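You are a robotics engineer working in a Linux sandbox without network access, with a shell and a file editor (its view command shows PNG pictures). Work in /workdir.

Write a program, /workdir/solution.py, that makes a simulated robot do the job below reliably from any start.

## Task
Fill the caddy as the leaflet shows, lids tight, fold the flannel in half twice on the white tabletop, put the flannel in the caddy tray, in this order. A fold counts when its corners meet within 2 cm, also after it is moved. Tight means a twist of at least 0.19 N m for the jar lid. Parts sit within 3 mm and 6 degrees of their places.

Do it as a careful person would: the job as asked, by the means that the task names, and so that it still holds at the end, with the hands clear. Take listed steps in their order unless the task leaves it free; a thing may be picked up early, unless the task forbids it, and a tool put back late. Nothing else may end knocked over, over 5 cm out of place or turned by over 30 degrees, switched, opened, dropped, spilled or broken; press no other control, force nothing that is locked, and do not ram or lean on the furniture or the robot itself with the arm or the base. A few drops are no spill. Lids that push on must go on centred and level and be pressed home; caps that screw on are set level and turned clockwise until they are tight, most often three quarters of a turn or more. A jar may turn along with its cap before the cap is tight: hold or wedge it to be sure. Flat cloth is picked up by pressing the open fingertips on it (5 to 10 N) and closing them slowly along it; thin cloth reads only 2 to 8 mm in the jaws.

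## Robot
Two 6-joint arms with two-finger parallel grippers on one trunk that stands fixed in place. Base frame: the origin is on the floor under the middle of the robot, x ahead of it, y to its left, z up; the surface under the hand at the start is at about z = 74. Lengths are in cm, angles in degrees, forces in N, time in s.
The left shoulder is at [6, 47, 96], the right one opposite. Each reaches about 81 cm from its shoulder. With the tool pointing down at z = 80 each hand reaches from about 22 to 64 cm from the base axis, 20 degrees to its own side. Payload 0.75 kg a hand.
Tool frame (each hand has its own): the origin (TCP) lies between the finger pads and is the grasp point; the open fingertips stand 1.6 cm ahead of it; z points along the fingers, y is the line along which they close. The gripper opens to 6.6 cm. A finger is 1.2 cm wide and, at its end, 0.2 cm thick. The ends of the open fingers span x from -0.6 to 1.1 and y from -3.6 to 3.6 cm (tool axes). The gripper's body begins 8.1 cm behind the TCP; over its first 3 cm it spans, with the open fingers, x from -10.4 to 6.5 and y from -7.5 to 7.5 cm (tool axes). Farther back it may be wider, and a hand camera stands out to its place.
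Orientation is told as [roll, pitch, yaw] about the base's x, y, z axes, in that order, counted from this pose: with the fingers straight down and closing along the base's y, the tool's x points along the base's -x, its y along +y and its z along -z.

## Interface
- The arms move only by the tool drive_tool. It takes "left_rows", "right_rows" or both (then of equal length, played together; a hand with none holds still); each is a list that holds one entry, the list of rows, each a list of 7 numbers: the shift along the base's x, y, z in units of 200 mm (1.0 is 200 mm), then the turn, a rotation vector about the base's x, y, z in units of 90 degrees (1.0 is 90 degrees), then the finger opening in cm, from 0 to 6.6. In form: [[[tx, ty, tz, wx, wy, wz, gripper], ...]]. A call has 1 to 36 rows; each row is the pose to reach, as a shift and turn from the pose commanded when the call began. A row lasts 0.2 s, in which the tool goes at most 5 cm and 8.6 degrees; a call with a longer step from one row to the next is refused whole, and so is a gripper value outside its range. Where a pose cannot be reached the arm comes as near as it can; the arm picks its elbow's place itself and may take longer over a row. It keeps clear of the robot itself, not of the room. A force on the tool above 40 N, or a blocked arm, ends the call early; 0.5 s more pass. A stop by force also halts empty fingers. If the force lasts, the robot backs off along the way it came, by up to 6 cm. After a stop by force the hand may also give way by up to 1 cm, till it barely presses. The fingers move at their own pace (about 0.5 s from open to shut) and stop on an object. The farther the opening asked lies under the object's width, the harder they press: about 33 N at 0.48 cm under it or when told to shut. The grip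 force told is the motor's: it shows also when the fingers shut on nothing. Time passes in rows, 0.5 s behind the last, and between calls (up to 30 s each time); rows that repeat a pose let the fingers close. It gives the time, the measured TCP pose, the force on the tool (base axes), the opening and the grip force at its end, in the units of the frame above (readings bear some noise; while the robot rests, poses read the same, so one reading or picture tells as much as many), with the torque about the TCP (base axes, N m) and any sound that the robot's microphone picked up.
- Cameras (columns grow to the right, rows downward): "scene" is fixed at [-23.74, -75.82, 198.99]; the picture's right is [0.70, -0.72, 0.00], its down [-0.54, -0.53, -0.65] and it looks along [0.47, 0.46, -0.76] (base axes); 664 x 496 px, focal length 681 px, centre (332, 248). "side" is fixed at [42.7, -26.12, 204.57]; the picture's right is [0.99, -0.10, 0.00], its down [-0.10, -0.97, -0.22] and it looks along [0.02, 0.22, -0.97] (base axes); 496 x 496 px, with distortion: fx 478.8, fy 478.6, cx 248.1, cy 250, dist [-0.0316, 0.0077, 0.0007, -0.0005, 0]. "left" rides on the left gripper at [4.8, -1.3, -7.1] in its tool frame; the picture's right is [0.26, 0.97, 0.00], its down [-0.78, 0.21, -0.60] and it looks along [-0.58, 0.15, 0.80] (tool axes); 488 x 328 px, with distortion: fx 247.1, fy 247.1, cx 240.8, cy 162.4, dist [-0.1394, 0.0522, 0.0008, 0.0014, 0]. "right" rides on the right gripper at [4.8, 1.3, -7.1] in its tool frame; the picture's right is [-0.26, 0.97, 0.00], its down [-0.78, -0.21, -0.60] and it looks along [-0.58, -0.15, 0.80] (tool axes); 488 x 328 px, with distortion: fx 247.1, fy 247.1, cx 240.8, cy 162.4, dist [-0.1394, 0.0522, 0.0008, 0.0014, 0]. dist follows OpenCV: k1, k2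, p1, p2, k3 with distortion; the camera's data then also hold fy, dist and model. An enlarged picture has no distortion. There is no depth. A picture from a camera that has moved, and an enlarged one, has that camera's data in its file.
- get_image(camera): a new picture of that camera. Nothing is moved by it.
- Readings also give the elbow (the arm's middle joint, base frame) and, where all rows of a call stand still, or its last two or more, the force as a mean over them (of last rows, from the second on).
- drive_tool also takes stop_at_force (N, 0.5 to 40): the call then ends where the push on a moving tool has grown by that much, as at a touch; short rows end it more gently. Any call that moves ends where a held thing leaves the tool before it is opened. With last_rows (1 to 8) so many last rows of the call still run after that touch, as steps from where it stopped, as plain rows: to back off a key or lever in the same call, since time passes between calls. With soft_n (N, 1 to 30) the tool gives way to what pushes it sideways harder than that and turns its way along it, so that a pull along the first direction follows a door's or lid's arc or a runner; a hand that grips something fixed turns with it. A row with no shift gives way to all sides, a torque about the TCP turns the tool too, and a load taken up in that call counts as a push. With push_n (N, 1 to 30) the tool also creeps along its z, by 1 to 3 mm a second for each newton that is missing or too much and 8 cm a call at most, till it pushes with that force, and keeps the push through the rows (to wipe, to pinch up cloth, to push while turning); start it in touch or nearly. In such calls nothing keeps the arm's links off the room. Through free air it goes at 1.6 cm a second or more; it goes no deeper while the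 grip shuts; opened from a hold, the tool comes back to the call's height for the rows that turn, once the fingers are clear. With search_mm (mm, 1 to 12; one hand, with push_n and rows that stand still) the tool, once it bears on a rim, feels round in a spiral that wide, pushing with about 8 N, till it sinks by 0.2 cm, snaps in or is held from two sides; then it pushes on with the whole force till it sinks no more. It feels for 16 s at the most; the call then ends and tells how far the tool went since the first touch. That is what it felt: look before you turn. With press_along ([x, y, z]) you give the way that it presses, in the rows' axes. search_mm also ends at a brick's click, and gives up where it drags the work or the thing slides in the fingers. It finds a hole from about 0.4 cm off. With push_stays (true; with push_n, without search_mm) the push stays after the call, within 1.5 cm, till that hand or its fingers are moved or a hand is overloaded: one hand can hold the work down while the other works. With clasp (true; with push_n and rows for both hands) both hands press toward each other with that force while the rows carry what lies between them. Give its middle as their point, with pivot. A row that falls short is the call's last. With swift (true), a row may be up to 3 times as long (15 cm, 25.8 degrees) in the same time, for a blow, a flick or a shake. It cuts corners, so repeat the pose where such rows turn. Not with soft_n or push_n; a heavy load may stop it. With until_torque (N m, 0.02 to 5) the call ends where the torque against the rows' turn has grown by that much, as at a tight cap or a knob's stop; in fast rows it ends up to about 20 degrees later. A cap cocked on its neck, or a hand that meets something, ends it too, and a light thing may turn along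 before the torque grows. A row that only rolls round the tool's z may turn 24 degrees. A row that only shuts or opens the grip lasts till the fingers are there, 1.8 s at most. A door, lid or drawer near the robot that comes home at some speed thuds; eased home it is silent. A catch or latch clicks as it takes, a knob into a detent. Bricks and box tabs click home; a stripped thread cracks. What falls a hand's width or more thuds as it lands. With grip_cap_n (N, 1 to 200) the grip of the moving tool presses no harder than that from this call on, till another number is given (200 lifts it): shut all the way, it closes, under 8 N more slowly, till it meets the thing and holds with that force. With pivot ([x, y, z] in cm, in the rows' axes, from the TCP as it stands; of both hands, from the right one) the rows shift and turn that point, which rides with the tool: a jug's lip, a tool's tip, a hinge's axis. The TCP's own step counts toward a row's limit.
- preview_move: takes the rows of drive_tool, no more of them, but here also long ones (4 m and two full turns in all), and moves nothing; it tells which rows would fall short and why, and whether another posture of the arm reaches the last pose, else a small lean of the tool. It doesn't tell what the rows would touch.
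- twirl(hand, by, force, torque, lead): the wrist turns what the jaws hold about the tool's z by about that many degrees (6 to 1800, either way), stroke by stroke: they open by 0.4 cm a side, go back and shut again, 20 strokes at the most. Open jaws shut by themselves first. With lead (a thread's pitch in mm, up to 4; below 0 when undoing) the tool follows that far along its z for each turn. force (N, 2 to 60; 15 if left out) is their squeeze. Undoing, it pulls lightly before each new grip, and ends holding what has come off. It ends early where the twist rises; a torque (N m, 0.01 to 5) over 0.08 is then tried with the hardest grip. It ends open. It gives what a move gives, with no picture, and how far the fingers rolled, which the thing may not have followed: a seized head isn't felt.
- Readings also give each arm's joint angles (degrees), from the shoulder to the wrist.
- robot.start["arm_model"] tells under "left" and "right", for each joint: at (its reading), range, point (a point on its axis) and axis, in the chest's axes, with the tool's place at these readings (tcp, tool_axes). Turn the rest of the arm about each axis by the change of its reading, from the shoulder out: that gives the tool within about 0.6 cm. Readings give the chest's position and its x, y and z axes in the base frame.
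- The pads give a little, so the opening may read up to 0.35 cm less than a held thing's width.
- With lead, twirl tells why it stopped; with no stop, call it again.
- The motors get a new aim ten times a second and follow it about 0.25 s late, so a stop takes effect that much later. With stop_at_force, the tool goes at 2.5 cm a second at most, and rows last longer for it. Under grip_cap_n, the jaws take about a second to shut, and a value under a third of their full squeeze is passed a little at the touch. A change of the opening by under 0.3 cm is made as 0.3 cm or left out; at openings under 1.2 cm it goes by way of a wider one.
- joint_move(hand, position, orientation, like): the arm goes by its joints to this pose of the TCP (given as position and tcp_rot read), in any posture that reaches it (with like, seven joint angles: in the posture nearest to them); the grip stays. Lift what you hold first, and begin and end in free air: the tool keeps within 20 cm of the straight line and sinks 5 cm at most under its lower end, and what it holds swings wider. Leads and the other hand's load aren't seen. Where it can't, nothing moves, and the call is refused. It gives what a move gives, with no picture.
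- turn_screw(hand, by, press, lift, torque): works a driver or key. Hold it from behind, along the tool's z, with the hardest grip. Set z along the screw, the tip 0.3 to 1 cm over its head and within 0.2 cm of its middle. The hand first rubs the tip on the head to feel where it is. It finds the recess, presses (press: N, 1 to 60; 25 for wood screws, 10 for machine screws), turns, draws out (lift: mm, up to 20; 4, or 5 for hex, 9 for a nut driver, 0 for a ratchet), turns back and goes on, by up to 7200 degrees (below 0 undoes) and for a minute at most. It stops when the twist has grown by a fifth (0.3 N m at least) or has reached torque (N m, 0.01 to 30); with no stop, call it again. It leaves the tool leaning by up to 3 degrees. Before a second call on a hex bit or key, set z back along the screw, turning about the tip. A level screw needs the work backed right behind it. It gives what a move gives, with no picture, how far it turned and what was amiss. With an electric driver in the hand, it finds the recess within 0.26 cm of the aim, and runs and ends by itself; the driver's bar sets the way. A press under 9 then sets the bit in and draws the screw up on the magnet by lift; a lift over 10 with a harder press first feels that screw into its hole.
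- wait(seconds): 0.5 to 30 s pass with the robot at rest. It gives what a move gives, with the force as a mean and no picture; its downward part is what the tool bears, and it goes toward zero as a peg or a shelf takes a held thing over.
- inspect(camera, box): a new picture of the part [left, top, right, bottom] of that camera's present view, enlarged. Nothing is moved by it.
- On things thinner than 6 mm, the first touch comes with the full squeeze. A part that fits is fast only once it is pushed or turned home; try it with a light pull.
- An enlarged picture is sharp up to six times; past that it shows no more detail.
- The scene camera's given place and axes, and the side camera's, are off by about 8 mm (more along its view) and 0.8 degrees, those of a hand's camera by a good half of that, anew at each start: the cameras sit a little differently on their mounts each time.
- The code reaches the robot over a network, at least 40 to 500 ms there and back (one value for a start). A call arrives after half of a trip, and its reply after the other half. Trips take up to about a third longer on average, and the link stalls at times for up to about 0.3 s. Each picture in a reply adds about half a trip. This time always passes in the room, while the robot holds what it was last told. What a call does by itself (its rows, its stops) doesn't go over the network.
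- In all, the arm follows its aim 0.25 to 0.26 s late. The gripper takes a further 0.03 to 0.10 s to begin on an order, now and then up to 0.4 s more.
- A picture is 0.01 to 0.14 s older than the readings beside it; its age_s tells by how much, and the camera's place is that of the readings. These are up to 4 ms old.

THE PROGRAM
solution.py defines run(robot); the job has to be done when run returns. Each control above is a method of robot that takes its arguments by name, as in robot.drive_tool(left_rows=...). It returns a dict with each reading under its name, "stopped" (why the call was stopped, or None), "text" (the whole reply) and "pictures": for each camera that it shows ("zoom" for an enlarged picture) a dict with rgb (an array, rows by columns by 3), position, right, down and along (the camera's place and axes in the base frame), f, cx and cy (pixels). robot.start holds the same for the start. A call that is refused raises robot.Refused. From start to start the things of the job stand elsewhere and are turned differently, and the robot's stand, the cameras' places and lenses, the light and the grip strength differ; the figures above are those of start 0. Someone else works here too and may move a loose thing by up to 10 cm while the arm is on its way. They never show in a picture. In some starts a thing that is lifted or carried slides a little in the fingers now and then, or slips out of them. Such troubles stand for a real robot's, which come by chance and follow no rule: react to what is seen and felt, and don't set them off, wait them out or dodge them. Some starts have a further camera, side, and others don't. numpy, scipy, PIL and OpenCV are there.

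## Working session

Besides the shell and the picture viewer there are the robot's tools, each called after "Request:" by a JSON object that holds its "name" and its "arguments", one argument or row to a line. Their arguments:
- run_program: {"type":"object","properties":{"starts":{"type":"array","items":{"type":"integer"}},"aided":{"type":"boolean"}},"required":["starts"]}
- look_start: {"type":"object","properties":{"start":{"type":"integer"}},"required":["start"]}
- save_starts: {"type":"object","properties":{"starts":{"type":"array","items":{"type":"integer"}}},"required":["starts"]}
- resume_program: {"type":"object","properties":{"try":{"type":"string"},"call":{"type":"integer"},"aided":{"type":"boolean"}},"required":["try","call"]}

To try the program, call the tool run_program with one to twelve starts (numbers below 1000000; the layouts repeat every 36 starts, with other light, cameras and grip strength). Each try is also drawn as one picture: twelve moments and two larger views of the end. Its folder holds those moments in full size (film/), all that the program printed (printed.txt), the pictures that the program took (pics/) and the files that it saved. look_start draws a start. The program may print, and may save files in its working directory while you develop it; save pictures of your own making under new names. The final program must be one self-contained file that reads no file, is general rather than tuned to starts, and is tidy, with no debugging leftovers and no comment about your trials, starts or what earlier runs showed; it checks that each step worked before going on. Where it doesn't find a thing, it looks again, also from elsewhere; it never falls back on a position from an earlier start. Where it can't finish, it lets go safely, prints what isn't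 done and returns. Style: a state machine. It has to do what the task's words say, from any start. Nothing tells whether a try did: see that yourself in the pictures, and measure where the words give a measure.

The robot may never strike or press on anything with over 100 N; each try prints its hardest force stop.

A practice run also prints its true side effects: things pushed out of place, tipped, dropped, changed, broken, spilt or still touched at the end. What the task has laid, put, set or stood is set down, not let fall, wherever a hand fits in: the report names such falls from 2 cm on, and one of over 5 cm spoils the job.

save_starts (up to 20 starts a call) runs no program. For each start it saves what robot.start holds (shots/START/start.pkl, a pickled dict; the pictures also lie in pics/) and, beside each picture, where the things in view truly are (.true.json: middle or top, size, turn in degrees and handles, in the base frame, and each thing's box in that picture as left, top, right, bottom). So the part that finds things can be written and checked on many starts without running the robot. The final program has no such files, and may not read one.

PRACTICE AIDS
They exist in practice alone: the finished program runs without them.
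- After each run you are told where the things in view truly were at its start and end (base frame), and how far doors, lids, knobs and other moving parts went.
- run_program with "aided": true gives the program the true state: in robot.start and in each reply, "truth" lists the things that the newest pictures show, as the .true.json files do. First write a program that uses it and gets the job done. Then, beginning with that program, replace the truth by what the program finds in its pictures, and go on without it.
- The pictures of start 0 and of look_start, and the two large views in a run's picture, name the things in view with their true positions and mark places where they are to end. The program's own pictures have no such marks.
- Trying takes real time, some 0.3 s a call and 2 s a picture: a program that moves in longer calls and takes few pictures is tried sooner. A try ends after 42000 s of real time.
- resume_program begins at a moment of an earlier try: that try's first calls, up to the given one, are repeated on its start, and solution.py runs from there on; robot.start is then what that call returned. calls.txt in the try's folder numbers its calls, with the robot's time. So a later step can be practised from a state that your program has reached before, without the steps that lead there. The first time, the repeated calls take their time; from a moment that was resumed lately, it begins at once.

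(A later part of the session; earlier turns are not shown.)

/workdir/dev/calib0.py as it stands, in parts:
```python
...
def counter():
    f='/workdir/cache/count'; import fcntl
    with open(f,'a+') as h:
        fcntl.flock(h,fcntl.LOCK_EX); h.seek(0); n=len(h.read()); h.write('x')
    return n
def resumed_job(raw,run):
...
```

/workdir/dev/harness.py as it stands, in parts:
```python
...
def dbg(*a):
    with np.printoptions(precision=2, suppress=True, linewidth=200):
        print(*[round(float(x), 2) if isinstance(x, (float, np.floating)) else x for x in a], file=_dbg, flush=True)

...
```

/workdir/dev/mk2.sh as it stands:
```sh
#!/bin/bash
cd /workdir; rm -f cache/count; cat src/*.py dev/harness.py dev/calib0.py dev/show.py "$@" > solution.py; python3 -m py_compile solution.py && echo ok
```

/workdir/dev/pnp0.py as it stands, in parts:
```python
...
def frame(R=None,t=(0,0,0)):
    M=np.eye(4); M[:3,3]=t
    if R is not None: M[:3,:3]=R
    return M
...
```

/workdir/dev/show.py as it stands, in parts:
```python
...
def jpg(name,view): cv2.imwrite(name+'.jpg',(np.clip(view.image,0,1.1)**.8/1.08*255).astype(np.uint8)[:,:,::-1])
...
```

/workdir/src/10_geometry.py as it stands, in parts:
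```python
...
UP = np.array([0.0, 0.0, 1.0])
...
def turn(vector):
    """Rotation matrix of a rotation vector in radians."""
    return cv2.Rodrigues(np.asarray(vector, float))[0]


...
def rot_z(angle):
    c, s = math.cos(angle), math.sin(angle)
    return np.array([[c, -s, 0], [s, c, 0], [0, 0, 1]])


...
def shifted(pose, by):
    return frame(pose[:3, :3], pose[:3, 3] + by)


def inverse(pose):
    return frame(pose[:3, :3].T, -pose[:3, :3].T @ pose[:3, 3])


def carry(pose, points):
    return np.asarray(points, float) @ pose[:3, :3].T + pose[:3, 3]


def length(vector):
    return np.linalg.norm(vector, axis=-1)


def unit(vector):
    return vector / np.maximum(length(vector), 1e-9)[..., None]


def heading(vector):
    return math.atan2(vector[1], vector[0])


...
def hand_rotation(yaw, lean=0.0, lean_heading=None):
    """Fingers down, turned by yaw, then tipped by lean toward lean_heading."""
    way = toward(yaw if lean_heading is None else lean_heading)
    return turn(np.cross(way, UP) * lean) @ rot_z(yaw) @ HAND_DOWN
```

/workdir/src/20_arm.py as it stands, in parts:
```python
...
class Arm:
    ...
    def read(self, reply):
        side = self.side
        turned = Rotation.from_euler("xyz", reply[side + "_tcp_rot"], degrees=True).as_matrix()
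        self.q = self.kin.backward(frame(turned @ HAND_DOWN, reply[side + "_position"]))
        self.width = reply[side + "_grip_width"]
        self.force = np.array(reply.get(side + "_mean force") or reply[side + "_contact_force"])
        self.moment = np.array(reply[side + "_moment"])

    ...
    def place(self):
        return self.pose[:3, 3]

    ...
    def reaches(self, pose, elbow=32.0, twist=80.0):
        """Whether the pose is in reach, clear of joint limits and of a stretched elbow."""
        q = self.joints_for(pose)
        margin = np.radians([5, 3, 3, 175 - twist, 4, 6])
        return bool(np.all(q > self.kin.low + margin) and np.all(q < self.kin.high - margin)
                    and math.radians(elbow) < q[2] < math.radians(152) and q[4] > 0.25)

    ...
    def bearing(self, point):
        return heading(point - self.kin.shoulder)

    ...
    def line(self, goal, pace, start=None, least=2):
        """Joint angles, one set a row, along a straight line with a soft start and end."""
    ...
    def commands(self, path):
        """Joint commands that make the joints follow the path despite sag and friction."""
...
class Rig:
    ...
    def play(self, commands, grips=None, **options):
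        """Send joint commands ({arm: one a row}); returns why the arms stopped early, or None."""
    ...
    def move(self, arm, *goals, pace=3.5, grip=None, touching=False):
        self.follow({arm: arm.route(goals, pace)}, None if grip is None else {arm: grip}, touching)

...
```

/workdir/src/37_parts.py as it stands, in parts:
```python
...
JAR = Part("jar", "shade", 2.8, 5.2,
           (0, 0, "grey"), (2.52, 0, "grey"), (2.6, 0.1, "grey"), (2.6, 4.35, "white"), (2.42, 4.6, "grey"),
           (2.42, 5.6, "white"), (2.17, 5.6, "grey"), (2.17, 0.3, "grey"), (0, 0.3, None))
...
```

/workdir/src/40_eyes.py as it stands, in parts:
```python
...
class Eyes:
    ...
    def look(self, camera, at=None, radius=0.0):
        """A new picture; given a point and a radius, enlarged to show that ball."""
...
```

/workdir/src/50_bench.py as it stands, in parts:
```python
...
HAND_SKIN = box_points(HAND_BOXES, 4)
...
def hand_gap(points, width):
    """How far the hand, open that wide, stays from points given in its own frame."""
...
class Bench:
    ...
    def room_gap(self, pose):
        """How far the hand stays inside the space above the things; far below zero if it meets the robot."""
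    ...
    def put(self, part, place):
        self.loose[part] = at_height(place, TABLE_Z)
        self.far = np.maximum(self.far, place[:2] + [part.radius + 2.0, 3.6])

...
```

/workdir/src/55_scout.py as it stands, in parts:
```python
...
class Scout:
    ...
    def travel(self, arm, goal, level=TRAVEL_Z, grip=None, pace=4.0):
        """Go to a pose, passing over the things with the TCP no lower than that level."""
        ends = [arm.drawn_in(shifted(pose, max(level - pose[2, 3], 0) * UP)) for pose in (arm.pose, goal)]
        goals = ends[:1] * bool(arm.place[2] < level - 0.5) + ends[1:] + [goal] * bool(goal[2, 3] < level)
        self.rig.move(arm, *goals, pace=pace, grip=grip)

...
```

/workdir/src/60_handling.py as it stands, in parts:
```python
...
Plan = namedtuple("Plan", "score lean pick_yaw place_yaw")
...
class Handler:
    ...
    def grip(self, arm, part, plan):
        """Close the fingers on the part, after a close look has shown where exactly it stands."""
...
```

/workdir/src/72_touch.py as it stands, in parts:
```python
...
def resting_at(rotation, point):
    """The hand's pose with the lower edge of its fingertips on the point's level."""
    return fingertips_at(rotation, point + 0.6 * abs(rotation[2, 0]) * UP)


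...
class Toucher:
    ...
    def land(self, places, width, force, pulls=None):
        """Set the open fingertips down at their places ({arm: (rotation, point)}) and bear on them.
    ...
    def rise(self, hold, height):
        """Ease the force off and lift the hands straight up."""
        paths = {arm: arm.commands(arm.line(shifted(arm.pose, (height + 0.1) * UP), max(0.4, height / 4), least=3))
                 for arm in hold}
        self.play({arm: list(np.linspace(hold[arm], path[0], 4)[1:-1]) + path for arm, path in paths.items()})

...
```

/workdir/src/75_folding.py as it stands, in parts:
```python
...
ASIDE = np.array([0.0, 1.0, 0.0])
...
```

```bash
cd /workdir && cat src/50_bench.py src/60_handling.py
```

```text
# ---------------------------------------------------------------- what stands where

# Where each part's foot belongs, in the caddy's frame.
SEATS = {part: np.array([*HOLES[hole][:2], HOLE_FLOOR + rise]) for part, hole, rise in (
    (JAR, "jar", 0.0), (SIEVE, "jar", 0.4), (LID, "jar", 4.5), (BOTTLE, "bottle", 0.0),
    (CAP, "bottle", 7.7), (LOUPE, "loupe", 0.0), (BRUSH, "brush", 0.0))}
CADDY_RIM = with_height(rectangle(CADDY_HALF, 30)[0], CADDY_TOP)

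# The gripper's rail, bracket, camera and wrist as boxes (tool axes): lowest and highest x, half width, back and front z.
HAND_BOXES = ((-3.5, 3.5, 7.5, -12.0, -8.1), (-10.4, 0.0, 3.5, -14.0, -8.1), (2.5, 6.8, 3.7, -11.0, -6.0),
              (-4.0, 4.0, 4.0, -24.0, -8.1))
HAND_CORNERS = np.array([(x, side * y, z) for x, y, z in (
    (-10.4, 4, -8.1), (-10.4, 3, -14), (6.8, 4, -6), (-3, 7.5, -8.1), (3, 7.5, -8.1), (0, 4, 1.6)) for side in (-1, 1)])


def box_points(boxes, count):
    return np.array([point for low, high, half, back, front in boxes for point in itertools.product(
        np.linspace(low, high, count), np.linspace(-half, half, count + 1), np.linspace(back, front, count))])


HAND_SKIN = box_points(HAND_BOXES, 4)

# What the robot keeps off its own platform and waist joints: rail, bracket, camera, open fingers and wrist.
GUARDED = box_points(((-1.1, 1.1, 6.7, -12.2, -7.6), (-10.4, 0.0, 3.5, -13.0, -9.3), (2.5, 4.8, 1.0, -11.0, -7.4),
                      (-1.1, 1.5, 4.8, -8.0, -1.8), (-3.0, 3.0, 3.0, -24.0, -9.0)), 6)
PLATFORM_EDGE, PLATFORM_TOP, WAIST_RADIUS = 19.4, 84.6, 10.0


def hand_gap(points, width):
    """How far the hand, open that wide, stays from points given in its own frame."""
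    x, y, z = points[:, 0], np.abs(points[:, 1]), points[:, 2]
    low, high, thick = (np.interp(-z, -FINGER[:, 0], FINGER[:, k]) for k in (1, 2, 3))
    boxes = ((low, high, width / 2 + thick, -8.1, FINGER[0, 0]), *HAND_BOXES)
    return min(np.max([a - x, x - b, y - half, back - z, z - front], axis=0).min(initial=9.0)
               for a, b, half, back, front in boxes)


class Bench:
    """The parts' places, and a map of where the tabletop is bare or covered by the flannel."""

    STEP = 0.4

    def __init__(self, eyes):
        self.eyes = eyes
        self.loose = {}
        self.seated = []
        self.grid = table_grid(self.STEP)
        self.bare = np.zeros(self.grid.shape[:2], bool)
        self.cloth = np.zeros(self.grid.shape[:2], bool)
        self.sharpness = np.zeros(self.grid.shape[:2])
        self.far = np.array([58.0, 63.0])

    def seat(self, part):
        return carry(self.eyes.caddy, SEATS[part])

    def standing(self, but=()):
        """Each known part with the place of its foot."""
        places = {**self.loose, **{part: self.seat(part) for part in self.seated}}
        return {part: place for part, place in places.items() if part not in but}

    def hide_parts(self, view, but=()):
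        for part, place in self.standing(but).items():
            view.hide(part.outline + place)

    def caddy_rim(self):
        return carry(self.eyes.caddy, CADDY_RIM)

    def obstacles(self, but=(), caddy=True):
        return np.vstack([self.caddy_rim() if caddy else np.zeros((0, 3))]
                         + [part.skin + place for part, place in self.standing(but).items()])

    def room_gap(self, pose):
        """How far the hand stays inside the space above the things; far below zero if it meets the robot."""
        x, y, z = carry(pose, HAND_CORNERS).T
        guarded = carry(pose, GUARDED)
        gap = min((guarded[:, ::2] - (PLATFORM_EDGE, PLATFORM_TOP)).max(1).min(),
                  *(length((guarded - arm.kin.shoulder)[:, :2]).min() - WAIST_RADIUS for arm in self.eyes.rig.arms))
        far = self.far[0] if self.eyes.caddy is None else max(self.far[0], self.caddy_rim()[:, 0].max() + 1.0)
        return -9.0 if gap < 0 else min((far + 0.3 * (z - TABLE_Z) - x).min() + 1.0, (self.far[1] - y).min() + 1.0,
                                        gap + 0.9)

    def chart(self, view):
        """Enter what a picture shows of the tabletop, where it shows it best."""
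        uv = view.project(self.grid)
        sight = self.grid - view.eye
        sharpness = ((sample(view.clear, uv) > 0.99) * (unit(sight) @ view.pose[:3, 2] > 0.6)
                     * np.abs(sight[..., 2]) / length(sight) ** 2)
        better = sharpness > self.sharpness
        self.bare[better] = sample(view.material("table"), uv)[better] > 0.5
        self.cloth[better] = sample(view.material("purple"), uv)[better] > 0.5
        self.sharpness[better] = sharpness[better]

    def cloth_under(self, part):
        """The flannel's middle if the part's foot reaches onto the flannel as charted, else None."""
        count, labels, stats, _ = cv2.connectedComponentsWithStats(self.cloth.astype(np.uint8))
        if count < 2:
            return None
        box = cv2.minAreaRect(self.grid[labels == 1 + stats[1:, cv2.CC_STAT_AREA].argmax(), :2].astype(np.float32))
        inside = cv2.pointPolygonTest(cv2.boxPoints(box), self.loose[part][:2].tolist(), True)
        dbg('UNDER', part.name, -inside - part.radius)  #dbg
        return at_height(box[0], TABLE_Z) if inside > -part.radius - self.STEP else None

    def detect(self, view, part):
        """The best fit of a loose, upright part anywhere in the picture, or None."""
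        fits = []
        for place in [p for p in colour_blobs(view, part)
                      if self.may_stand_at(p) and angle_between(view.eye - p, UP) < 52][:8]:
            fit = fit_standing(view, part, at_height(place, TABLE_Z), 1.0 + part.top / 5)
            if convinces(fit, part) and self.may_stand_at(fit.pose[:3, 3]):
                fits.append(fit)
        return max(fits, key=merit, default=None)

    def may_stand_at(self, place):
        in_caddy = np.all(np.abs(carry(inverse(self.eyes.caddy), place)[:2]) < CADDY_HALF)
        return 18.0 < place[0] < 72.0 and -45.0 < place[1] < 68.0 and not in_caddy

    def put(self, part, place):
        self.loose[part] = at_height(place, TABLE_Z)
        self.far = np.maximum(self.far, place[:2] + [part.radius + 2.0, 3.6])

    def free_spots(self, part):
        """Places where the part could stand within both hands' reach, the handiest first."""
        size = 2 * math.ceil((part.radius + 0.6) / self.STEP) + 1
        disc = cv2.getStructuringElement(cv2.MORPH_ELLIPSE, (size, size))
        bare = cv2.morphologyEx(self.bare.astype(np.uint8), cv2.MORPH_CLOSE, np.ones((3, 3), np.uint8))
        on_bare, on_top = (cv2.erode(mask, disc)[::3, ::3] > 0 for mask in (bare, bare | self.cloth))
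        spots = self.grid[::3, ::3]
        reach = np.max([length((spots - arm.kin.shoulder)[..., :2]) for arm in self.eyes.rig.arms], axis=0)
        cost = np.maximum(reach, 54.0) + 0.05 * reach + 12.0 * ~on_bare + np.maximum(26.0 - spots[..., 0], 0)
        for other, place in self.standing([part]).items():
            cost += 3.0 * np.maximum(5.0 + other.radius + part.radius / 2 - length((spots - place)[..., :2]), 0)
        off_caddy = (np.abs(carry(inverse(self.eyes.caddy), spots)[..., :2]) - CADDY_HALF).max(-1)
        usable = on_top & (reach < 64.0) & (off_caddy > part.radius + 2.5)
        return spots[usable][np.argsort(cost[usable])]
# ---------------------------------------------------------------- handling the parts

PAD = np.array([0.0, 0.0, 0.9])
Plan = namedtuple("Plan", "score lean pick_yaw place_yaw")

# What a part is set into or onto, and the height of that rim above the part's seat.
HOSTS = {SIEVE: (JAR, 5.2), LID: (JAR, 1.1), CAP: (BOTTLE, 1.3)}


def grasp_pose(part, foot, yaw, lean):
    """The hand's pose for holding an upright part; lean tips the hand about its closing axis."""
    rotation = hand_rotation(yaw, lean)
    return frame(rotation, foot + (part.hold + 0.7 + 0.5 * math.sin(abs(lean))) * UP - rotation @ PAD)


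def opening_for(part, room):
    return min(Arm.OPEN, part.width + 2 * room)


class Handler:
    """Picks parts up and sets them down on the table."""

    def __init__(self, rig, eyes, bench, scout):
        self.rig, self.eyes, self.bench, self.scout = rig, eyes, bench, scout
        self.held = None
        self.way_back = None
        self.on_top = None
        self.failed_picks = []
        self.aims = {part: np.array([{LID: -0.04, CAP: 0.0}.get(part, 0.04), -0.02]) for part in PARTS}

    def best_yaw(self, arm, part, foot, lean, obstacles):
        """The score and yaw of the hand's freest approach to a part that stands there."""
        options = [(-9.0, 0.0)]
        for turned in np.radians(np.arange(-150, 151, 15)):
            yaw = arm.bearing(foot) + turned
            pose = grasp_pose(part, foot, yaw, lean)
            if arm.reaches(pose, 28) and arm.reaches(shifted(pose, 11 * UP), 15):
                gap = min(hand_gap(carry(inverse(pose), obstacles), opening_for(part, 0.8)),
                          self.bench.room_gap(pose), 1.8)
                failures = sum(tried[:2] == (arm, part) and length(tried[2] - foot) < 2 and abs(tried[3] - yaw) < 0.6
                               for tried in self.failed_picks)
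                options.append((gap - 0.15 * abs(turned) - 1.5 * abs(lean) - 0.6 * failures, yaw))
        return max(options)

    def around_seat(self, part):
        return self.bench.obstacles([part, SIEVE, *HOSTS.get(part, ())[:1]], False)

    def plan(self, arm, part, source, target=None):
        """The best way for a hand to take the part from source to a spot on the table or to its seat."""
        around = self.bench.obstacles([part])
        there = around if target is not None else self.around_seat(part)
        plans = []
        for lean in np.radians([0] if part in (SIEVE, LID) and target is None else [0, 12, -12, 24, -24]):
            scores, yaws = zip(self.best_yaw(arm, part, source, lean, around),
                               self.best_yaw(arm, part, self.bench.seat(part) if target is None else target, lean, there))
            plans.append(Plan(min(scores), lean, *yaws))
            if min(scores) > 1.2:
                break
        return max(plans)

    def staging(self, part):
        """A spot where the left hand can leave the part for the right one, and the left hand's plan."""
        options = []
        for spot in self.bench.free_spots(part)[:60:3]:
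            plan = self.plan(self.rig.left, part, self.bench.loose[part], spot)
            options.append((min(plan.score, self.plan(self.rig.right, part, spot).score), -len(options), spot, plan))
            if options[-1][0] > 0.9:
                break
        if not options or max(options)[0] < -0.3:
            raise Trouble(f"no way to hand the {part.name} over")
        return max(options)[2:]

    def grip(self, arm, part, plan):
        """Close the fingers on the part, after a close look has shown where exactly it stands."""
        rig, foot = self.rig, self.bench.loose[part]
        above = (part.top - part.hold + 2.0) * UP
        self.failed_picks.append((arm, part, foot, plan.pick_yaw))
        self.scout.park(rig.other(arm))
        self.scout.travel(arm, shifted(grasp_pose(part, foot, plan.pick_yaw, plan.lean), above), grip=Arm.OPEN)
        view = self.eyes.look(arm.side, foot + part.top / 2 * UP, part.radius + part.top / 4 + 1.5)
        fit = fit_standing(view, part, foot, 1.2, 0.4)
        dbg('pick', arm.side, part.name, np.array(plan), 'fit', fit.pose[:3, 3] - foot, fit.support, fit.count)  #dbg
        show('pick', view, part, fit.pose)  #dbg
        if not convinces(fit, part, True):
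            raise Trouble(f"the {part.name} is not where it was")
        foot = view.on_level(view.project(fit.pose[:3, 3]), max(fit.pose[2, 3], TABLE_Z - 0.25))
        self.bench.put(part, foot)
        goal = grasp_pose(part, foot, plan.pick_yaw, plan.lean)
        rig.move(arm, shifted(goal, above - 0.8 * UP), pace=1.0, grip=opening_for(part, 0.8))
        rig.move(arm, shifted(goal, 0.5 * UP), pace=1.3)
        miss = rig.settle(arm, goal, PAD[2], 0.1, 3)
        rig.set_grip(arm, part.width - 0.3, 4)
        rig.set_grip(arm, 0.0)
        dbg('gripped', arm.width, miss, arm.place - goal[:3, 3])  #dbg
        if abs(arm.width - part.width + 0.15) > 0.45:
            raise Trouble(f"the {part.name} is not in the jaws")
        self.held = inverse(arm.pose) @ frame(None, foot)
        self.held[1, 3] = 0.0
        self.way_back = (arm, part, foot, plan._replace(place_yaw=plan.pick_yaw))
        del self.bench.loose[part]

    def lift(self, arm, part):
        self.rig.move(arm, shifted(arm.pose, 2.5 * UP), pace=1.2)
        self.check_hold(arm, part, self.eyes.look(arm.side))
        self.failed_picks.pop()

    def check_hold(self, arm, part, view):
        """Measure how the part sits in the fingers; it may have slid since the last look."""
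        if arm.width < 0.3:
            raise Trouble(f"the {part.name} slipped out of the fingers")
        pad = arm.pose @ frame(None, PAD)

        def refit(pose, reaches):
            return fit_model([view], part.edges, lambda v: pad @ nudge([*v, 0.0]) @ inverse(pad) @ pose,
                             [0.2, 0.08, 0.3, 0.7, 2.0], reaches)

        before = arm.pose @ self.held
        fit = refit(before, (14, 9, 6, 4, 3, 2))
        dbg('hold', part.name, arm.width, fit.values, fit.spread, fit.support, fit.count)  #dbg
        if fit.support < 0.75:
            slid = max((fit_model([view], part.edges, lambda v, s=slide: before @ frame(None, v - s * UP),
                                  [0.04, 0.04, 0.2], (6, 4, 2)) for slide in np.arange(0, 2.5, 0.4)), key=merit)
            if before[2, 3] - slid.pose[2, 3] > 0.35:
                dbg('SLID', part.name, before[2, 3] - slid.pose[2, 3], merit(fit), merit(slid), merit(refit(slid.pose, (9, 6, 4, 3, 2))))  #dbg
                slid = refit(slid.pose, (9, 6, 4, 3, 2))
                fit = slid if merit(slid) > 1.3 * merit(fit) else fit
        show('hold', view, part, fit.pose)  #dbg
        if fit.support > 0.4 and fit.count > 12:
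            self.held = inverse(arm.pose) @ fit.pose
        elif abs(arm.width - part.width + 0.15) > 0.45:
            raise Trouble(f"the {part.name} has shifted in the fingers")

    def back_off(self, arm, part):
        """Lift the part off what it has met, and measure how far, in degrees, that has swung it between the fingers."""
        self.rig.move(arm, shifted(arm.pose, 1.5 * UP), shifted(arm.pose, 6.0 * UP), pace=1.2)
        view, before = self.eyes.look(arm.side), arm.pose @ self.held
        pivot = frame(arm.pose[:3, :3], carry(before, part.pivot * UP))

        def refit(angle):
            return fit_model([view], part.edges,
                             lambda v: pivot @ nudge([*v[:4], angle + v[4], 0.0]) @ inverse(pivot) @ before,
                             [0.06, 0.04, 0.1, 0.5, 2.0], (4, 3, 2))

        angle, fit = max(((angle, refit(angle)) for angle in range(-24, 25, 3)),
                         key=lambda item: merit(item[1]) - 0.03 * abs(item[0]))
        dbg('swing', part.name, angle + fit.values[4], fit.values[:4], fit.support, fit.count)  #dbg
        tell(self.rig.robot, self.eyes, NAME[part])  #dbg
        show('swing', view, part, fit.pose)  #dbg
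        if fit.support < 0.35:
            raise Trouble(f"the {part.name} has shifted in the fingers")
        self.held = inverse(arm.pose) @ fit.pose
        return angle + fit.values[4]

    def look_past(self, arm, part):
        """A picture in which the held part is measured and then ruled out."""
        view = self.eyes.look(arm.side)
        self.check_hold(arm, part, view)
        view.hide(carry(arm.pose @ self.held, part.outline), 3)
        return view

    def hand_for(self, foot, plan):
        """The hand's pose that stands the held part upright on that point."""
        rotation = hand_rotation(plan.place_yaw, plan.lean)
        tilt = swing(rotation @ self.held[:3, 2], UP)
        if length(tilt) > math.radians(1.5):
            rotation = turn(tilt) @ rotation
        return frame(rotation, foot - rotation @ self.held[:3, 3])

    def bring(self, arm, foot, plan):
        """Carry the held part, clear of all others, until its foot is at that point."""
        goal = self.hand_for(foot, plan)
        self.scout.travel(arm, goal, goal[2, 3] - foot[2] + TABLE_Z + 12.0, pace=3.0)

    def let_go(self, arm, part, room):
        """Ease the force off, open the fingers a little and draw them straight up, off the part."""
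        opening = opening_for(part, room)
        self.rig.play({arm: np.linspace(arm.q + arm.lag, arm.at_ease, 4)[1:]})
        self.held = None
        for _ in range(3):
            if not self.rig.play({arm: [arm.at_ease] * 4}, {arm: np.linspace(min(arm.width + 0.3, opening), opening, 3)}):
                break
        self.rig.move(arm, shifted(arm.pose, (part.top - part.hold + 2.5) * UP), pace=1.3)

    def ground(self, arm, goal, force, pace):
        """Lower the held part to the goal, and on until it bears; returns how far the hand stays above the goal."""
        for depth in np.arange(0.2, 3.2, 0.3):
            above = self.rig.press(arm, shifted(goal, -depth * UP), force, pace)
            if above > -0.04 or arm.force[2] > 6.5:
                break
        return above - depth

    def set_down(self, arm, part, spot, plan):
        self.bring(arm, spot + 2.0 * UP, plan)
        self.check_hold(arm, part, self.eyes.look(arm.side))
        goal = self.hand_for(spot, plan)
        self.rig.move(arm, shifted(goal, 0.6 * UP), pace=0.8)
        self.ground(arm, goal, 3.0, 0.3)
        dbg('set_down', arm.place[2] - goal[2, 3], arm.force)  #dbg
        self.bench.put(part, carry(arm.pose, self.held[:3, 3]))
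        self.let_go(arm, part, 0.8)

    def put_back(self):
        """Stand a part that is still in the fingers where it was taken from."""
        if self.held is not None and self.way_back[0].width > max(self.way_back[0].grip, 0.3):
            self.set_down(*self.way_back)
        self.held = None
```

```bash
cd /workdir && cat > dev/exp97.py <<'Q'
def main(raw):
    robot,job=resumed_job(raw,'172_start10046'); rig=job.rig; L,R=rig.arms; F=job.folder; v=counter()
    job.bench.put(JAR,np.array([29.2,21.6,74])); foot=job.bench.loose[JAR]; middle=np.array([45.9,6.4,74]); way=unit(foot-middle)
    def spy(s,cam='left'):
        jpg(s,job.eyes.look(cam)); T=robot.truth; C=np.array(T['flannel']['own_corners']); d=C[0]-T['soaking jar']['centre']; dbg('>',s,L.force,R.force,d,T['soaking jar']['tilt'],length(C[0]-R.tip)); return length(d)>4.2
    job.fitter.grip(L,JAR,Plan(1,0.,heading(-way)-math.pi/2,0))
    places=[]
    for d in (9,10,12,14,16,18):
        p=foot-d*way+.1*UP; b=R.bearing(p)
        for lean in (25,35,45):
            for t in (0,-30,30,60,-60):
                places.append((hand_rotation(b+math.radians(t),math.radians(lean),b),p))
    gaps=[(hand_gap(carry(inverse(resting_at(*p))@L.pose,HAND_SKIN),4.),R.reaches(resting_at(*p),20,125),job.bench.room_gap(resting_at(*p))) for p in places]
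    k=next(k for k,g in enumerate(gaps) if g[0]>2 and g[1] and g[2]>0); place=places[k]; dbg('PLACE',k,gaps[k],place[1])
    job.scout.travel(R,shifted(resting_at(*place),5*UP-8*way)); hold,_=F.land({R:place},2.5,26.); spy('begin'); P=L.pose
    for k,(d,a) in enumerate([(2,0),(3.5,0),(3.5,40),(3.5,80),(3.5,0),(5,0),(6,0),(7,0),(8,0),(9,0),(10,0)] if v==1 else [(d,0) for d in range(2,11)]):
        stop=rig.play({L:L.commands(L.line(frame(rot_z(math.radians(a))@P[:3,:3],P[:3,3]+.4*UP+d*way),.6))}); dbg('>',d,a,stop)
        if spy('pull%d'%k) or stop: break
    rig.move(L,shifted(L.pose,6*UP+3*ASIDE),pace=1.2); spy('off','right'); F.rise(hold,10); spy('up','right')
Q
dev/mk2.sh dev/rs.py dev/exp97.py; cat dev/rs.py; cat src/20_arm.py
```

```text
ok
def resumed_cloth(raw):
    """finds the run and call that this resume starts from, and restores the job from its log"""
    import glob,re
    want=np.array(raw.start['right_position']+raw.start['left_position']); best=(9,)
    for run in open('/workdir/cache/sources').read().split():
        for d in glob.glob('/workdir/runs/%s'%run):
            f=open(d+'/log.pkl','rb'); last=None
            try:
                while True:
                    k,name,_,e=_pk.load(f); last=e if 'right_position' in e else last
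                    best=min(best,(length(np.array(last['right_position']+last['left_position'])-want)+abs(last['t']-raw.start['t'])/300,-k,d.split('/')[-1]))
            except EOFError: pass
    _,n,run=best; n=-n; robot,job=resumed_job(raw,run); job.to_do=[]; job.bench.seated=list(PARTS); job.eyes.look('scene'); c=robot.truth['caddy']
    if length(job.eyes.caddy[:2,3]-c['centre'][:2])>1.5: job.eyes.caddy=table_pose(*c['centre'][:2],c['yaw'])
    for l in open('/workdir/runs/%s/debug.txt'%run):
        if l.startswith('SEEN'):
            w=l.replace('[',' ').replace(']',' ').split()
            if int(w[1])<=n+1: job.folds=int(w[2]); job.flannel=Outline.placed(*map(float,w[3:6]),SHEET/(1+(job.folds>0)),SHEET/(1+(job.folds>1))); job.drags=int(job.folds==1 and abs(float(w[5]))>45)
    dbg('FROM',run,n,best[0]); return robot,job
TIP = np.array([0.0, 0.0, 1.6])


class Arm:
    """One arm: where it truly is, and which commands take it to a pose.

    The joints read off by constant angles (zero) and the camera sits a little
    off its given place (mount); both are found by calibration. Each joint also
    rests beside its command, by its sag under gravity and by its friction.
    """

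    OPEN = 6.6
    SAG = np.radians([0.0, 0.14, 0.11, 0.42, 0.40, 0.0])
    FRICTION = np.radians([0.14, 0.19, 0.10, 0.15, 0.18, 0.16])
    GIVE = np.radians([0.14, 0.14, 0.11, 0.42, 0.40, 0.40])
    LOAD_FRICTION = np.radians([0.0, 0.08, 0.08, 0.0, 0.0, 0.0])

    def __init__(self, side, start):
        self.side = side
        self.kin = Kinematics(start["arm_model"][side], np.array(start["chest position"]))
        self.read(start)
        self.zero = np.zeros(6)
        self.given_mount = inverse(self.kin.forward(self.q)) @ given_pose(start["pictures"][side])
        self.mount = self.given_mount
        self.lag = self.slack(self.q)[0]
        self.grip = self.OPEN

    def read(self, reply):
        side = self.side
        turned = Rotation.from_euler("xyz", reply[side + "_tcp_rot"], degrees=True).as_matrix()
        self.q = self.kin.backward(frame(turned @ HAND_DOWN, reply[side + "_position"]))
        self.width = reply[side + "_grip_width"]
        self.force = np.array(reply.get(side + "_mean force") or reply[side + "_contact_force"])
        self.moment = np.array(reply[side + "_moment"])

    @property
    def pose(self):
        return self.pose_at(self.q)

    @property
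    def place(self):
        return self.pose[:3, 3]

    @property
    def tip(self):
        """The point between the fingertips."""
        return carry(self.pose, TIP)

    @property
    def lowest(self):
        """The height of the fingertips' lowest corner."""
        corners = [TIP + (x, side * (self.width / 2 + 0.1), 0) for x in (-0.6, 0.6) for side in (-1, 1)]
        return carry(self.pose, corners)[:, 2].min()

    @property
    def at_ease(self):
        """The command that keeps the arm where it is without pressing."""
        return self.q + self.slack(self.q)[0]

    def pose_at(self, q):
        return self.kin.forward(q + self.zero)

    def joints_for(self, pose):
        return self.kin.backward(pose) - self.zero

    def reaches(self, pose, elbow=32.0, twist=80.0):
        """Whether the pose is in reach, clear of joint limits and of a stretched elbow."""
        q = self.joints_for(pose)
        margin = np.radians([5, 3, 3, 175 - twist, 4, 6])
        return bool(np.all(q > self.kin.low + margin) and np.all(q < self.kin.high - margin)
                    and math.radians(elbow) < q[2] < math.radians(152) and q[4] > 0.25)

    def drawn_in(self, pose):
        """The pose, moved toward the shoulder as far as it takes to come within reach."""
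        way = -toward(self.bearing(pose[:3, 3]))
        options = [shifted(pose, step * way) for step in np.arange(0.0, 10.0, 0.5)]
        return next((option for option in options if self.joints_for(option)[2] > math.radians(24)), pose)

    def bearing(self, point):
        return heading(point - self.kin.shoulder)

    def slack(self, q):
        """Middle and half width of the band in which a command moves no joint."""
        pose, axes, pivots = self.kin.chain(q)
        weights = ((7.8, (pivots[1] + pivots[2]) / 2, 2), (7.8, (pivots[2] + pivots[3]) / 2, 3),
                   (8.8, pivots[4] + 9.0 * pose[:3, 2] - 1.5 * pose[:3, 0], 6))
        load = np.zeros(6)
        for weight, point, joints in weights:
            load[:joints] += (axes * np.cross((point - pivots) / 100, -weight * UP)).sum(1)[:joints]
        return -self.SAG * load, self.FRICTION + self.LOAD_FRICTION * np.abs(load)

    def line(self, goal, pace, start=None, least=2):
        """Joint angles, one set a row, along a straight line with a soft start and end."""
        q0 = self.q if start is None else start
        q1, begin = self.joints_for(goal), self.pose_at(q0)
        shift = goal[:3, 3] - begin[:3, 3]
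        tip = swing(begin[:3, 2], goal[:3, 2])
        turning = math.degrees(length(tip) + abs(q1[5] - q0[5]) / 2)
        count = max(least, math.ceil(1.3 * max(length(shift) / pace, turning / min(7.0, 3 * pace))))
        steps = np.minimum(np.minimum(np.arange(1, count + 1), np.arange(count, 0, -1)),
                           max(1.0, count / 4))
        path = []
        for part in np.cumsum(steps) / steps.sum():
            pose = frame(turn(tip * part) @ begin[:3, :3], begin[:3, 3] + shift * part)
            path.append(np.append(self.joints_for(pose)[:5], q0[5] + (q1[5] - q0[5]) * part))
        return path

    def route(self, goals, pace):
        path = []
        for goal in goals:
            path += self.line(goal, pace, path[-1] if path else None)
        return path

    def commands(self, path):
        """Joint commands that make the joints follow the path despite sag and friction."""
        middle, half = self.slack(self.q)
        side = np.clip((self.lag - middle) / half, -1, 1)
        result, before = [], self.q
        for q in path:
            side = np.clip(side + (q - before) / math.radians(0.04), -1, 1)
            middle, half = self.slack(q)
            result.append(q + middle + half * side)
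            before = q
        return result

    def pressing(self, command, force, outward=0.0):
        """The command, moved on so far that the fingertips bear down, and away from the shoulder, with these forces."""
        tip = carry(self.kin.forward(command), TIP)
        return command + self.GIVE * self.kin.torques(command, outward * toward(self.bearing(tip)) - force * UP, tip)

    def relax(self, gain):
        """In free air the lag lies within the slack: draw the estimate toward it."""
        middle, half = self.slack(self.q)
        self.lag += gain * (np.clip(self.lag, middle - half, middle + half) - self.lag)


class Rig:
    """Both arms, and the calls that move them."""

    def __init__(self, robot):
        self.robot = robot
        self.left = Arm("left", robot.start)
        self.right = Arm("right", robot.start)
        self.arms = (self.left, self.right)

    def other(self, arm):
        return self.right if arm is self.left else self.left

    def call(self, name, **arguments):
        aims = [arm.q + arm.lag for arm in self.arms]
        reply = getattr(self.robot, name)(**arguments)
        for arm, aim in zip(self.arms, aims):
            arm.read(reply)
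            arm.lag = aim - arm.q
        return reply

    def play(self, commands, grips=None, **options):
        """Send joint commands ({arm: one a row}); returns why the arms stopped early, or None."""
        arms = list(commands)
        count = max(len(commands[arm]) for arm in arms)
        tracks = {}
        for arm in arms:
            grip = np.atleast_1d((grips or {}).get(arm, arm.grip))
            tracks[arm] = np.array([np.append(commands[arm][min(k, len(commands[arm]) - 1)],
                                              grip[min(k, len(grip) - 1)]) for k in range(count)])
        tracks = self.subdivide(tracks)
        while len(tracks[arms[0]]):
            rows = {arm: self.rows(arm, tracks[arm][:36]) for arm in arms}
            count = min(len(some) for some in rows.values())
            reply = self.call("drive_tool", **{arm.side + "_rows": [rows[arm][:count]] for arm in arms},
                              **options)
            for arm in arms:
                arm.grip = float(tracks[arm][count - 1, 6])
                arm.lag = tracks[arm][count - 1, :6] - arm.q
                tracks[arm] = tracks[arm][count:]
            if reply["stopped"]:
                for arm in arms:
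                    arm.lag = np.zeros(6)
                return reply["stopped"]
            if "out of reach" in reply["text"]:
                for arm in arms:
                    arm.lag = arm.slack(arm.q)[0]
                return "a hand is out of reach"
        return None

    @staticmethod
    def subdivide(tracks):
        """Put in rows wherever a step would be longer than the robot takes."""
        last = {arm: np.append(arm.q + arm.lag, tracks[arm][0, 6]) for arm in tracks}
        result = {arm: [] for arm in tracks}
        for rows in zip(*tracks.values()):
            need = 1
            for arm, row in zip(tracks, rows):
                step = inverse(arm.kin.forward(last[arm])) @ arm.kin.forward(row)
                need = max(need, math.ceil(length(step[:3, 3]) / 4.6),
                           math.ceil(math.degrees(length(turn_of(step[:3, :3]))) / 8.0))
            for arm, row in zip(tracks, rows):
                result[arm] += list(np.linspace(last[arm], row, need + 1)[1:])
                last[arm] = row
        return {arm: np.array(rows) for arm, rows in result.items()}

    @staticmethod
    def rows(arm, track):
        """The track's first rows, as far as they stay within a half turn."""
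        base, rows = arm.kin.forward(arm.q + arm.lag), []
        for row in track:
            pose = arm.kin.forward(row)
            turned = np.degrees(turn_of(pose[:3, :3] @ base[:3, :3].T))
            if length(turned) > 170:
                break
            rows.append([float(v) for v in (*(pose[:3, 3] - base[:3, 3]) / 20, *turned / 90,
                                            np.clip(row[6], 0, Arm.OPEN))])
        return rows

    def follow(self, paths, grips=None, touching=False, **options):
        """Run joint paths ({arm: path}); a stop is a trouble."""
        stop = self.play({arm: arm.commands(path) for arm, path in paths.items()}, grips, **options)
        if stop:
            raise Trouble(stop)
        if not touching:
            for arm in paths:
                arm.relax(0.6)

    def move(self, arm, *goals, pace=3.5, grip=None, touching=False):
        self.follow({arm: arm.route(goals, pace)}, None if grip is None else {arm: grip}, touching)

    def move_all(self, goals, pace=3.5, grip=None, touching=False):
        """Move the hands at once, each to its goal ({arm: pose})."""
        self.follow({arm: arm.line(goal, pace) for arm, goal in goals.items()},
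                    None if grip is None else dict.fromkeys(goals, grip), touching)

    def settle(self, arm, goal, tip=0.0, within=0.05, tries=6):
        """Correct the hand until the point that far ahead of the TCP is on its goal."""
        for attempt in range(tries + 1):
            miss = carry(goal, tip * UP) - carry(arm.pose, tip * UP)
            if (length(miss[:2]) < within and abs(miss[2]) < 3 * within) or arm.force[2] > 18 or attempt == tries:
                return length(miss[:2])
            self.follow({arm: arm.line(goal, 1.0, least=3)})

    def press(self, arm, goal, force, pace=0.6):
        """Move to the goal and bear down there; returns how far the hand stays above it."""
        commands = arm.commands(arm.line(goal, pace, least=3))
        forces = np.linspace(0, force, 2 + math.ceil(force / 4))[1:]
        stop = self.play({arm: commands + [arm.pressing(commands[-1], f) for f in forces]})
        if stop:
            raise Trouble(stop)
        return arm.place[2] - goal[2, 3]

    def set_grip(self, arm, width, rows=2, **options):
        widths = np.linspace(arm.grip, width, rows + 1)[1:] if rows > 2 else width
        return self.play({arm: [arm.q + arm.lag] * rows}, {arm: widths}, **options)
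```

Request:
{"name": "resume_program", "arguments": {
  "try": "172_start10046",
  "call": 52,
  "aided": true
}}

```text
start 10046: the program ran to its end; ended at 149 s after 37 calls; force stops 0; side effects: soak jar is still touched; picture: runs/182_start10046/film.png
truly, at the start (base frame, cm): caddy middle [49.0, -27.3, 75.5], turned -7.0 degrees; soaking jar middle [29.2, 21.6, 76.8], turned -34.0 degrees; ring sieve middle [51.7, 45.2, 76.3], turned 97.0 degrees; silver wash bottle middle [38.8, 37.7, 78.5], turned 160.0 degrees; eye loupe middle [31.7, 42.3, 76.2], turned -136.0 degrees; ring brush middle [40.4, 31.8, 78.5], turned -93.0 degrees; jar lid middle [54.3, 36.7, 74.7], turned -100.0 degrees; bottle cap middle [44.9, 23.0, 75.0], turned 52.0 degrees; flannel middle [45.9, 6.4, 74.2], its own corners [[29.5, 19.3, 74.4], [32.6, -9.2, 74.2], [62.1, -6.4, 74.1], [59.3, 22.1, 74.1]], 97% lying open; white tabletop top [56.2, 7.5, 74.0], turned -90.0 degrees; caddy tray top [49.6, -22.8, 74.8], turned -7.0 degrees
truly, at the end (base frame, cm): caddy middle [49.0, -27.3, 75.5], turned -7.0 degrees; soaking jar middle [22.8, 28.9, 84.0], turned -35.0 degrees; ring sieve middle [51.7, 45.2, 76.3], turned 97.0 degrees; silver wash bottle middle [38.8, 37.7, 78.5], turned 160.0 degrees; eye loupe middle [31.7, 42.3, 76.2], turned -136.0 degrees; ring brush middle [40.4, 31.8, 78.5], turned -93.0 degrees; jar lid middle [54.3, 36.7, 74.7], turned -100.0 degrees; bottle cap middle [44.1, 23.8, 75.0], turned 34.0 degrees; flannel middle [42.6, 8.2, 74.3], its own corners [[29.8, 20.2, 74.5], [29.5, -6.5, 74.2], [59.3, -4.3, 74.1], [52.6, 24.9, 74.1]], 86% lying open; white tabletop top [56.2, 7.5, 74.0], turned -90.0 degrees; caddy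 tray top [49.6, -22.8, 74.8], turned -7.0 degrees
```

```bash
cd /workdir && cat runs/182_start10046/debug.txt | cut -c1-220; ls runs/182_start10046/; cat dev/pm.sh; dev/pm.sh 250 4 $(cd runs; ls -tr 182_start10046/*.jpg | grep -E "begin|pull|off|up")
```

```text
pick left jar [ 1.    0.   -2.31  0.  ] fit [-0.05 -0.03  0.07] 0.62 113
gripped 5.04 0.06 [-0.01 -0.11 -0.01]
PLACE 61 (np.float64(2.0879400155534107), True, np.float64(13.357011178899677)) [41.03 10.83 74.1 ]
> begin [ 1.6 -1.1 -3.2] [-1.4 -3.6 19.5] [ 0.1 -2.3 -2.4] 1 14.29
> 2 0 None
> pull0 [ 6.3 -7.2 -5.2] [-4.8 -6.1 19.5] [ 0.2 -2.4 -2.4] 1 15.76
> 3 0 None
> pull1 [ 7.9 -7.9 -5.2] [-4.5 -5.7 20. ] [ 0.2 -2.3 -2.3] 2 16.44
> 4 0 None
> pull2 [ 10.4 -10.5  -5.1] [-3.9 -3.6 20.7] [ 0.2 -2.4 -2.3] 2 16.99
> 5 0 None
> pull3 [ 10.2 -11.1  -4.9] [-3.6 -3.9 20.7] [ 0.3 -2.5 -2.3] 3 17.22
> 6 0 None
> pull4 [ 11.9 -11.1  -4.7] [-5.2 -3.  21. ] [ 0.3 -2.4 -2.3] 3 17.43
> 7 0 None
> pull5 [ 11.3 -11.7  -6.9] [-5.1 -2.1 20.6] [ 0.4 -2.5 -2.3] 3 17.56
> 8 0 None
> pull6 [ 12.4 -11.6  -4.8] [-5.8 -0.2 19. ] [ 0.5 -2.6 -2.2] 4 17.62
> 9 0 a hand is out of reach
> pull7 [ 13.  -12.8  -4.2] [-6.1 -0.4 20.1] [ 0.5 -2.6 -2.3] 4 17.64
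> off [ 2.8 -4.4 -4.5] [-6.6  1.  19.7] [ 6.8 -9.4 -9.5] 2 11.53
> up [ 2.3 -2.6 -4.8] [ 1.1  1.2 -4.7] [ 7.  -8.7 -9.5] 2 16.23
001_pick_jar.jpg
001_pick_jar.pk
begin.jpg
calls.txt
debug.txt
film
film.png
log.pkl
off.jpg
pics
printed.txt
pull0.jpg
pull1.jpg
pull2.jpg
pull3.jpg
pull4.jpg
pull5.jpg
pull6.jpg
pull7.jpg
solution.py
up.jpg
#!/bin/bash
# usage: pm.sh height cols file...   (files relative to runs/)
cd /workdir; h=$1; c=$2; shift 2; python3 - <<P
import glob,cv2,numpy as np
ims=[]
for n in "$*".split():
    for f in sorted(glob.glob('runs/'+n)):
        im=cv2.imread(f); H=$h; W=H*7//5; s=min(H/im.shape[0],W/im.shape[1]); im=cv2.resize(im,None,fx=s,fy=s,interpolation=cv2.INTER_AREA); o=np.zeros((H,W,3),np.uint8); o[:im.shape[0],:im.shape[1]]=im[:H,:W]
        cv2.putText(o,f.split('start')[1].replace('pics/','')[:-4],(3,14),0,.5,(0,200,255),1); ims.append(o)
while len(ims)%$c: ims.append(ims[0]*0)
cv2.imwrite('view/m.png',np.vstack([np.hstack(ims[i:i+$c]) for i in range(0,len(ims),$c)]))
P
```

View /workdir/view/m.png

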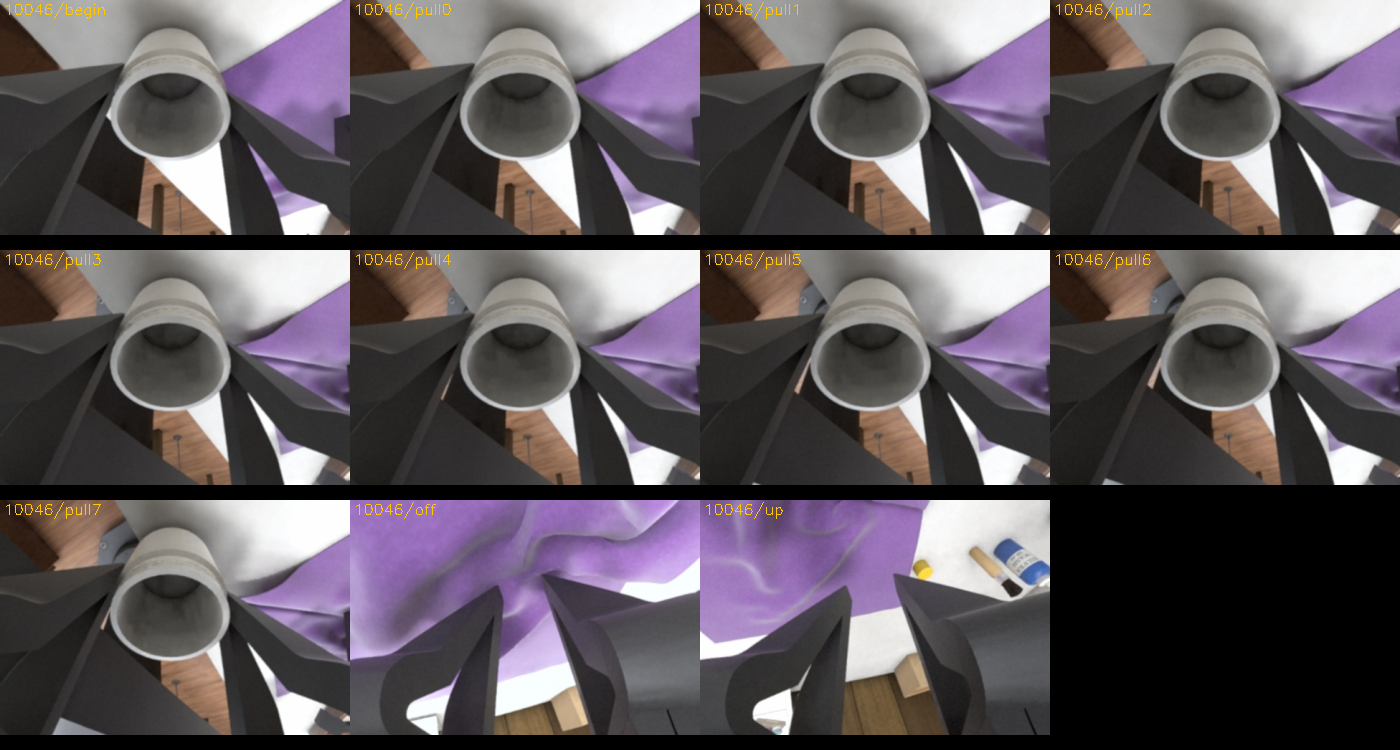

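```bash
cd /workdir && python3 - <<'Q'
s=open('dev/exp97.py').read()
i=s.index("    for k,(d,a) in enumerate")
s=s[:i]+'''    for k,(d,h,a,t) in enumerate([[(2,.4,0,0),(2,2,0,0),(2,3.5,0,0),(2,5,0,0),(2,6.5,0,0),(2,8,0,0),(3,8,0,0),(4,8,0,0)],
        [(0,1.5,0,10),(0,3,0,20),(0,4,0,30),(1,4,0,30),(2,4,0,30),(3,4,0,30),(4,4,0,30)],
        [(1,.5,0,0),(1,.5,30,0),(1,.5,60,0),(1,.5,0,0),(1,.5,-30,0),(1,.5,-60,0),(1,3,-60,0),(1,5,-60,0),(2,6,0,0)]][v]):
        rot=turn(np.cross(UP,way)*math.radians(t))@rot_z(math.radians(a))
        stop=rig.play({L:L.commands(L.line(frame(rot@P[:3,:3],foot+rot@(P[:3,3]-foot)+h*UP+d*way),1.5 if a or t else .6))}); dbg('>',d,h,a,t,stop)
        if spy('pull%d'%k) or stop: break
    spy('off','right'); F.rise(hold,10); spy('up','right')
'''
open('dev/exp97.py','w').write(s)
Q
dev/mk2.sh dev/rs.py dev/exp97.py
```

```text
ok
```

Request:
{"name": "resume_program", "arguments": {
  "try": "172_start10046",
  "call": 52,
  "aided": true
}}

```text
start 10046: the program ran to its end; ended at 144 s after 35 calls; force stops 0; side effects: soak jar is still touched; picture: runs/183_start10046/film.png
truly, at the start (base frame, cm): caddy middle [49.0, -27.3, 75.5], turned -7.0 degrees; soaking jar middle [29.2, 21.6, 76.8], turned -34.0 degrees; ring sieve middle [51.7, 45.2, 76.3], turned 97.0 degrees; silver wash bottle middle [38.8, 37.7, 78.5], turned 160.0 degrees; eye loupe middle [31.7, 42.3, 76.2], turned -136.0 degrees; ring brush middle [40.4, 31.8, 78.5], turned -93.0 degrees; jar lid middle [54.3, 36.7, 74.7], turned -100.0 degrees; bottle cap middle [44.9, 23.0, 75.0], turned 52.0 degrees; flannel middle [45.9, 6.4, 74.2], its own corners [[29.5, 19.3, 74.4], [32.6, -9.2, 74.2], [62.1, -6.4, 74.1], [59.3, 22.1,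 74.1]], 97% lying open; white tabletop top [56.2, 7.5, 74.0], turned -90.0 degrees; caddy tray top [49.6, -22.8, 74.8], turned -7.0 degrees
truly, at the end (base frame, cm): caddy middle [49.0, -27.3, 75.5], turned -7.0 degrees; soaking jar middle [26.0, 23.6, 84.8], turned -37.0 degrees; ring sieve middle [51.7, 45.2, 76.3], turned 97.0 degrees; silver wash bottle middle [38.8, 37.7, 78.5], turned 160.0 degrees; eye loupe middle [31.7, 42.3, 76.2], turned -136.0 degrees; ring brush middle [40.4, 31.8, 78.5], turned -93.0 degrees; jar lid middle [54.3, 36.7, 74.7], turned -100.0 degrees; bottle cap middle [44.3, 24.4, 75.0], turned 39.0 degrees; flannel middle [41.9, 9.1, 74.8], its own corners [[26.7, 21.5, 82.2], [29.1, -5.6, 74.2], [58.8, -3.8, 74.1], [53.3, 24.9, 74.1]], 90% lying open; white tabletop top [56.2, 7.5, 74.0], turned -90.0 degrees; caddy tray top [49.6, -22.8, 74.8], turned -7.0 degrees; leaflet middle [75.7, -15.6, 87.3], turned -90.0 degrees
```

Request:
{"name": "resume_program", "arguments": {
  "try": "172_start10046",
  "call": 52,
  "aided": true
}}

```text
start 10046: the program ran to its end; ended at 145 s after 33 calls; force stops 0; side effects: soak jar is still touched; picture: runs/184_start10046/film.png
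truly, at the start (base frame, cm): caddy middle [49.0, -27.3, 75.5], turned -7.0 degrees; soaking jar middle [29.2, 21.6, 76.8], turned -34.0 degrees; ring sieve middle [51.7, 45.2, 76.3], turned 97.0 degrees; silver wash bottle middle [38.8, 37.7, 78.5], turned 160.0 degrees; eye loupe middle [31.7, 42.3, 76.2], turned -136.0 degrees; ring brush middle [40.4, 31.8, 78.5], turned -93.0 degrees; jar lid middle [54.3, 36.7, 74.7], turned -100.0 degrees; bottle cap middle [44.9, 23.0, 75.0], turned 52.0 degrees; flannel middle [45.9, 6.4, 74.2], its own corners [[29.5, 19.3, 74.4], [32.6, -9.2, 74.2], [62.1, -6.4, 74.1], [59.3, 22.1, 74.1]], 97% lying open; white tabletop top [56.2, 7.5, 74.0], turned -90.0 degrees; caddy tray top [49.6, -22.8, 74.8], turned -7.0 degrees
truly, at the end (base frame, cm): caddy middle [49.0, -27.3, 75.5], turned -7.0 degrees; soaking jar middle [25.6, 24.3, 80.8], turned -31.0 degrees; ring sieve middle [51.7, 45.2, 76.3], turned 97.0 degrees; silver wash bottle middle [38.8, 37.7, 78.5], turned 160.0 degrees; eye loupe middle [31.7, 42.3, 76.2], turned -136.0 degrees; ring brush middle [40.4, 31.8, 78.5], turned -93.0 degrees; jar lid middle [54.3, 36.7, 74.7], turned -100.0 degrees; bottle cap middle [44.6, 24.1, 75.0], turned 50.0 degrees; flannel middle [43.0, 8.6, 74.5], its own corners [[26.7, 21.1, 79.7], [30.6, -6.9, 74.3], [60.1, -4.1, 74.1], [54.6, 25.0, 74.1]], 94% lying open; white tabletop top [56.2, 7.5, 74.0], turned -90.0 degrees; caddy tray top [49.6, -22.8, 74.8], turned -7.0 degrees; leaflet middle [75.7, -15.6, 87.3], turned -90.0 degrees
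```

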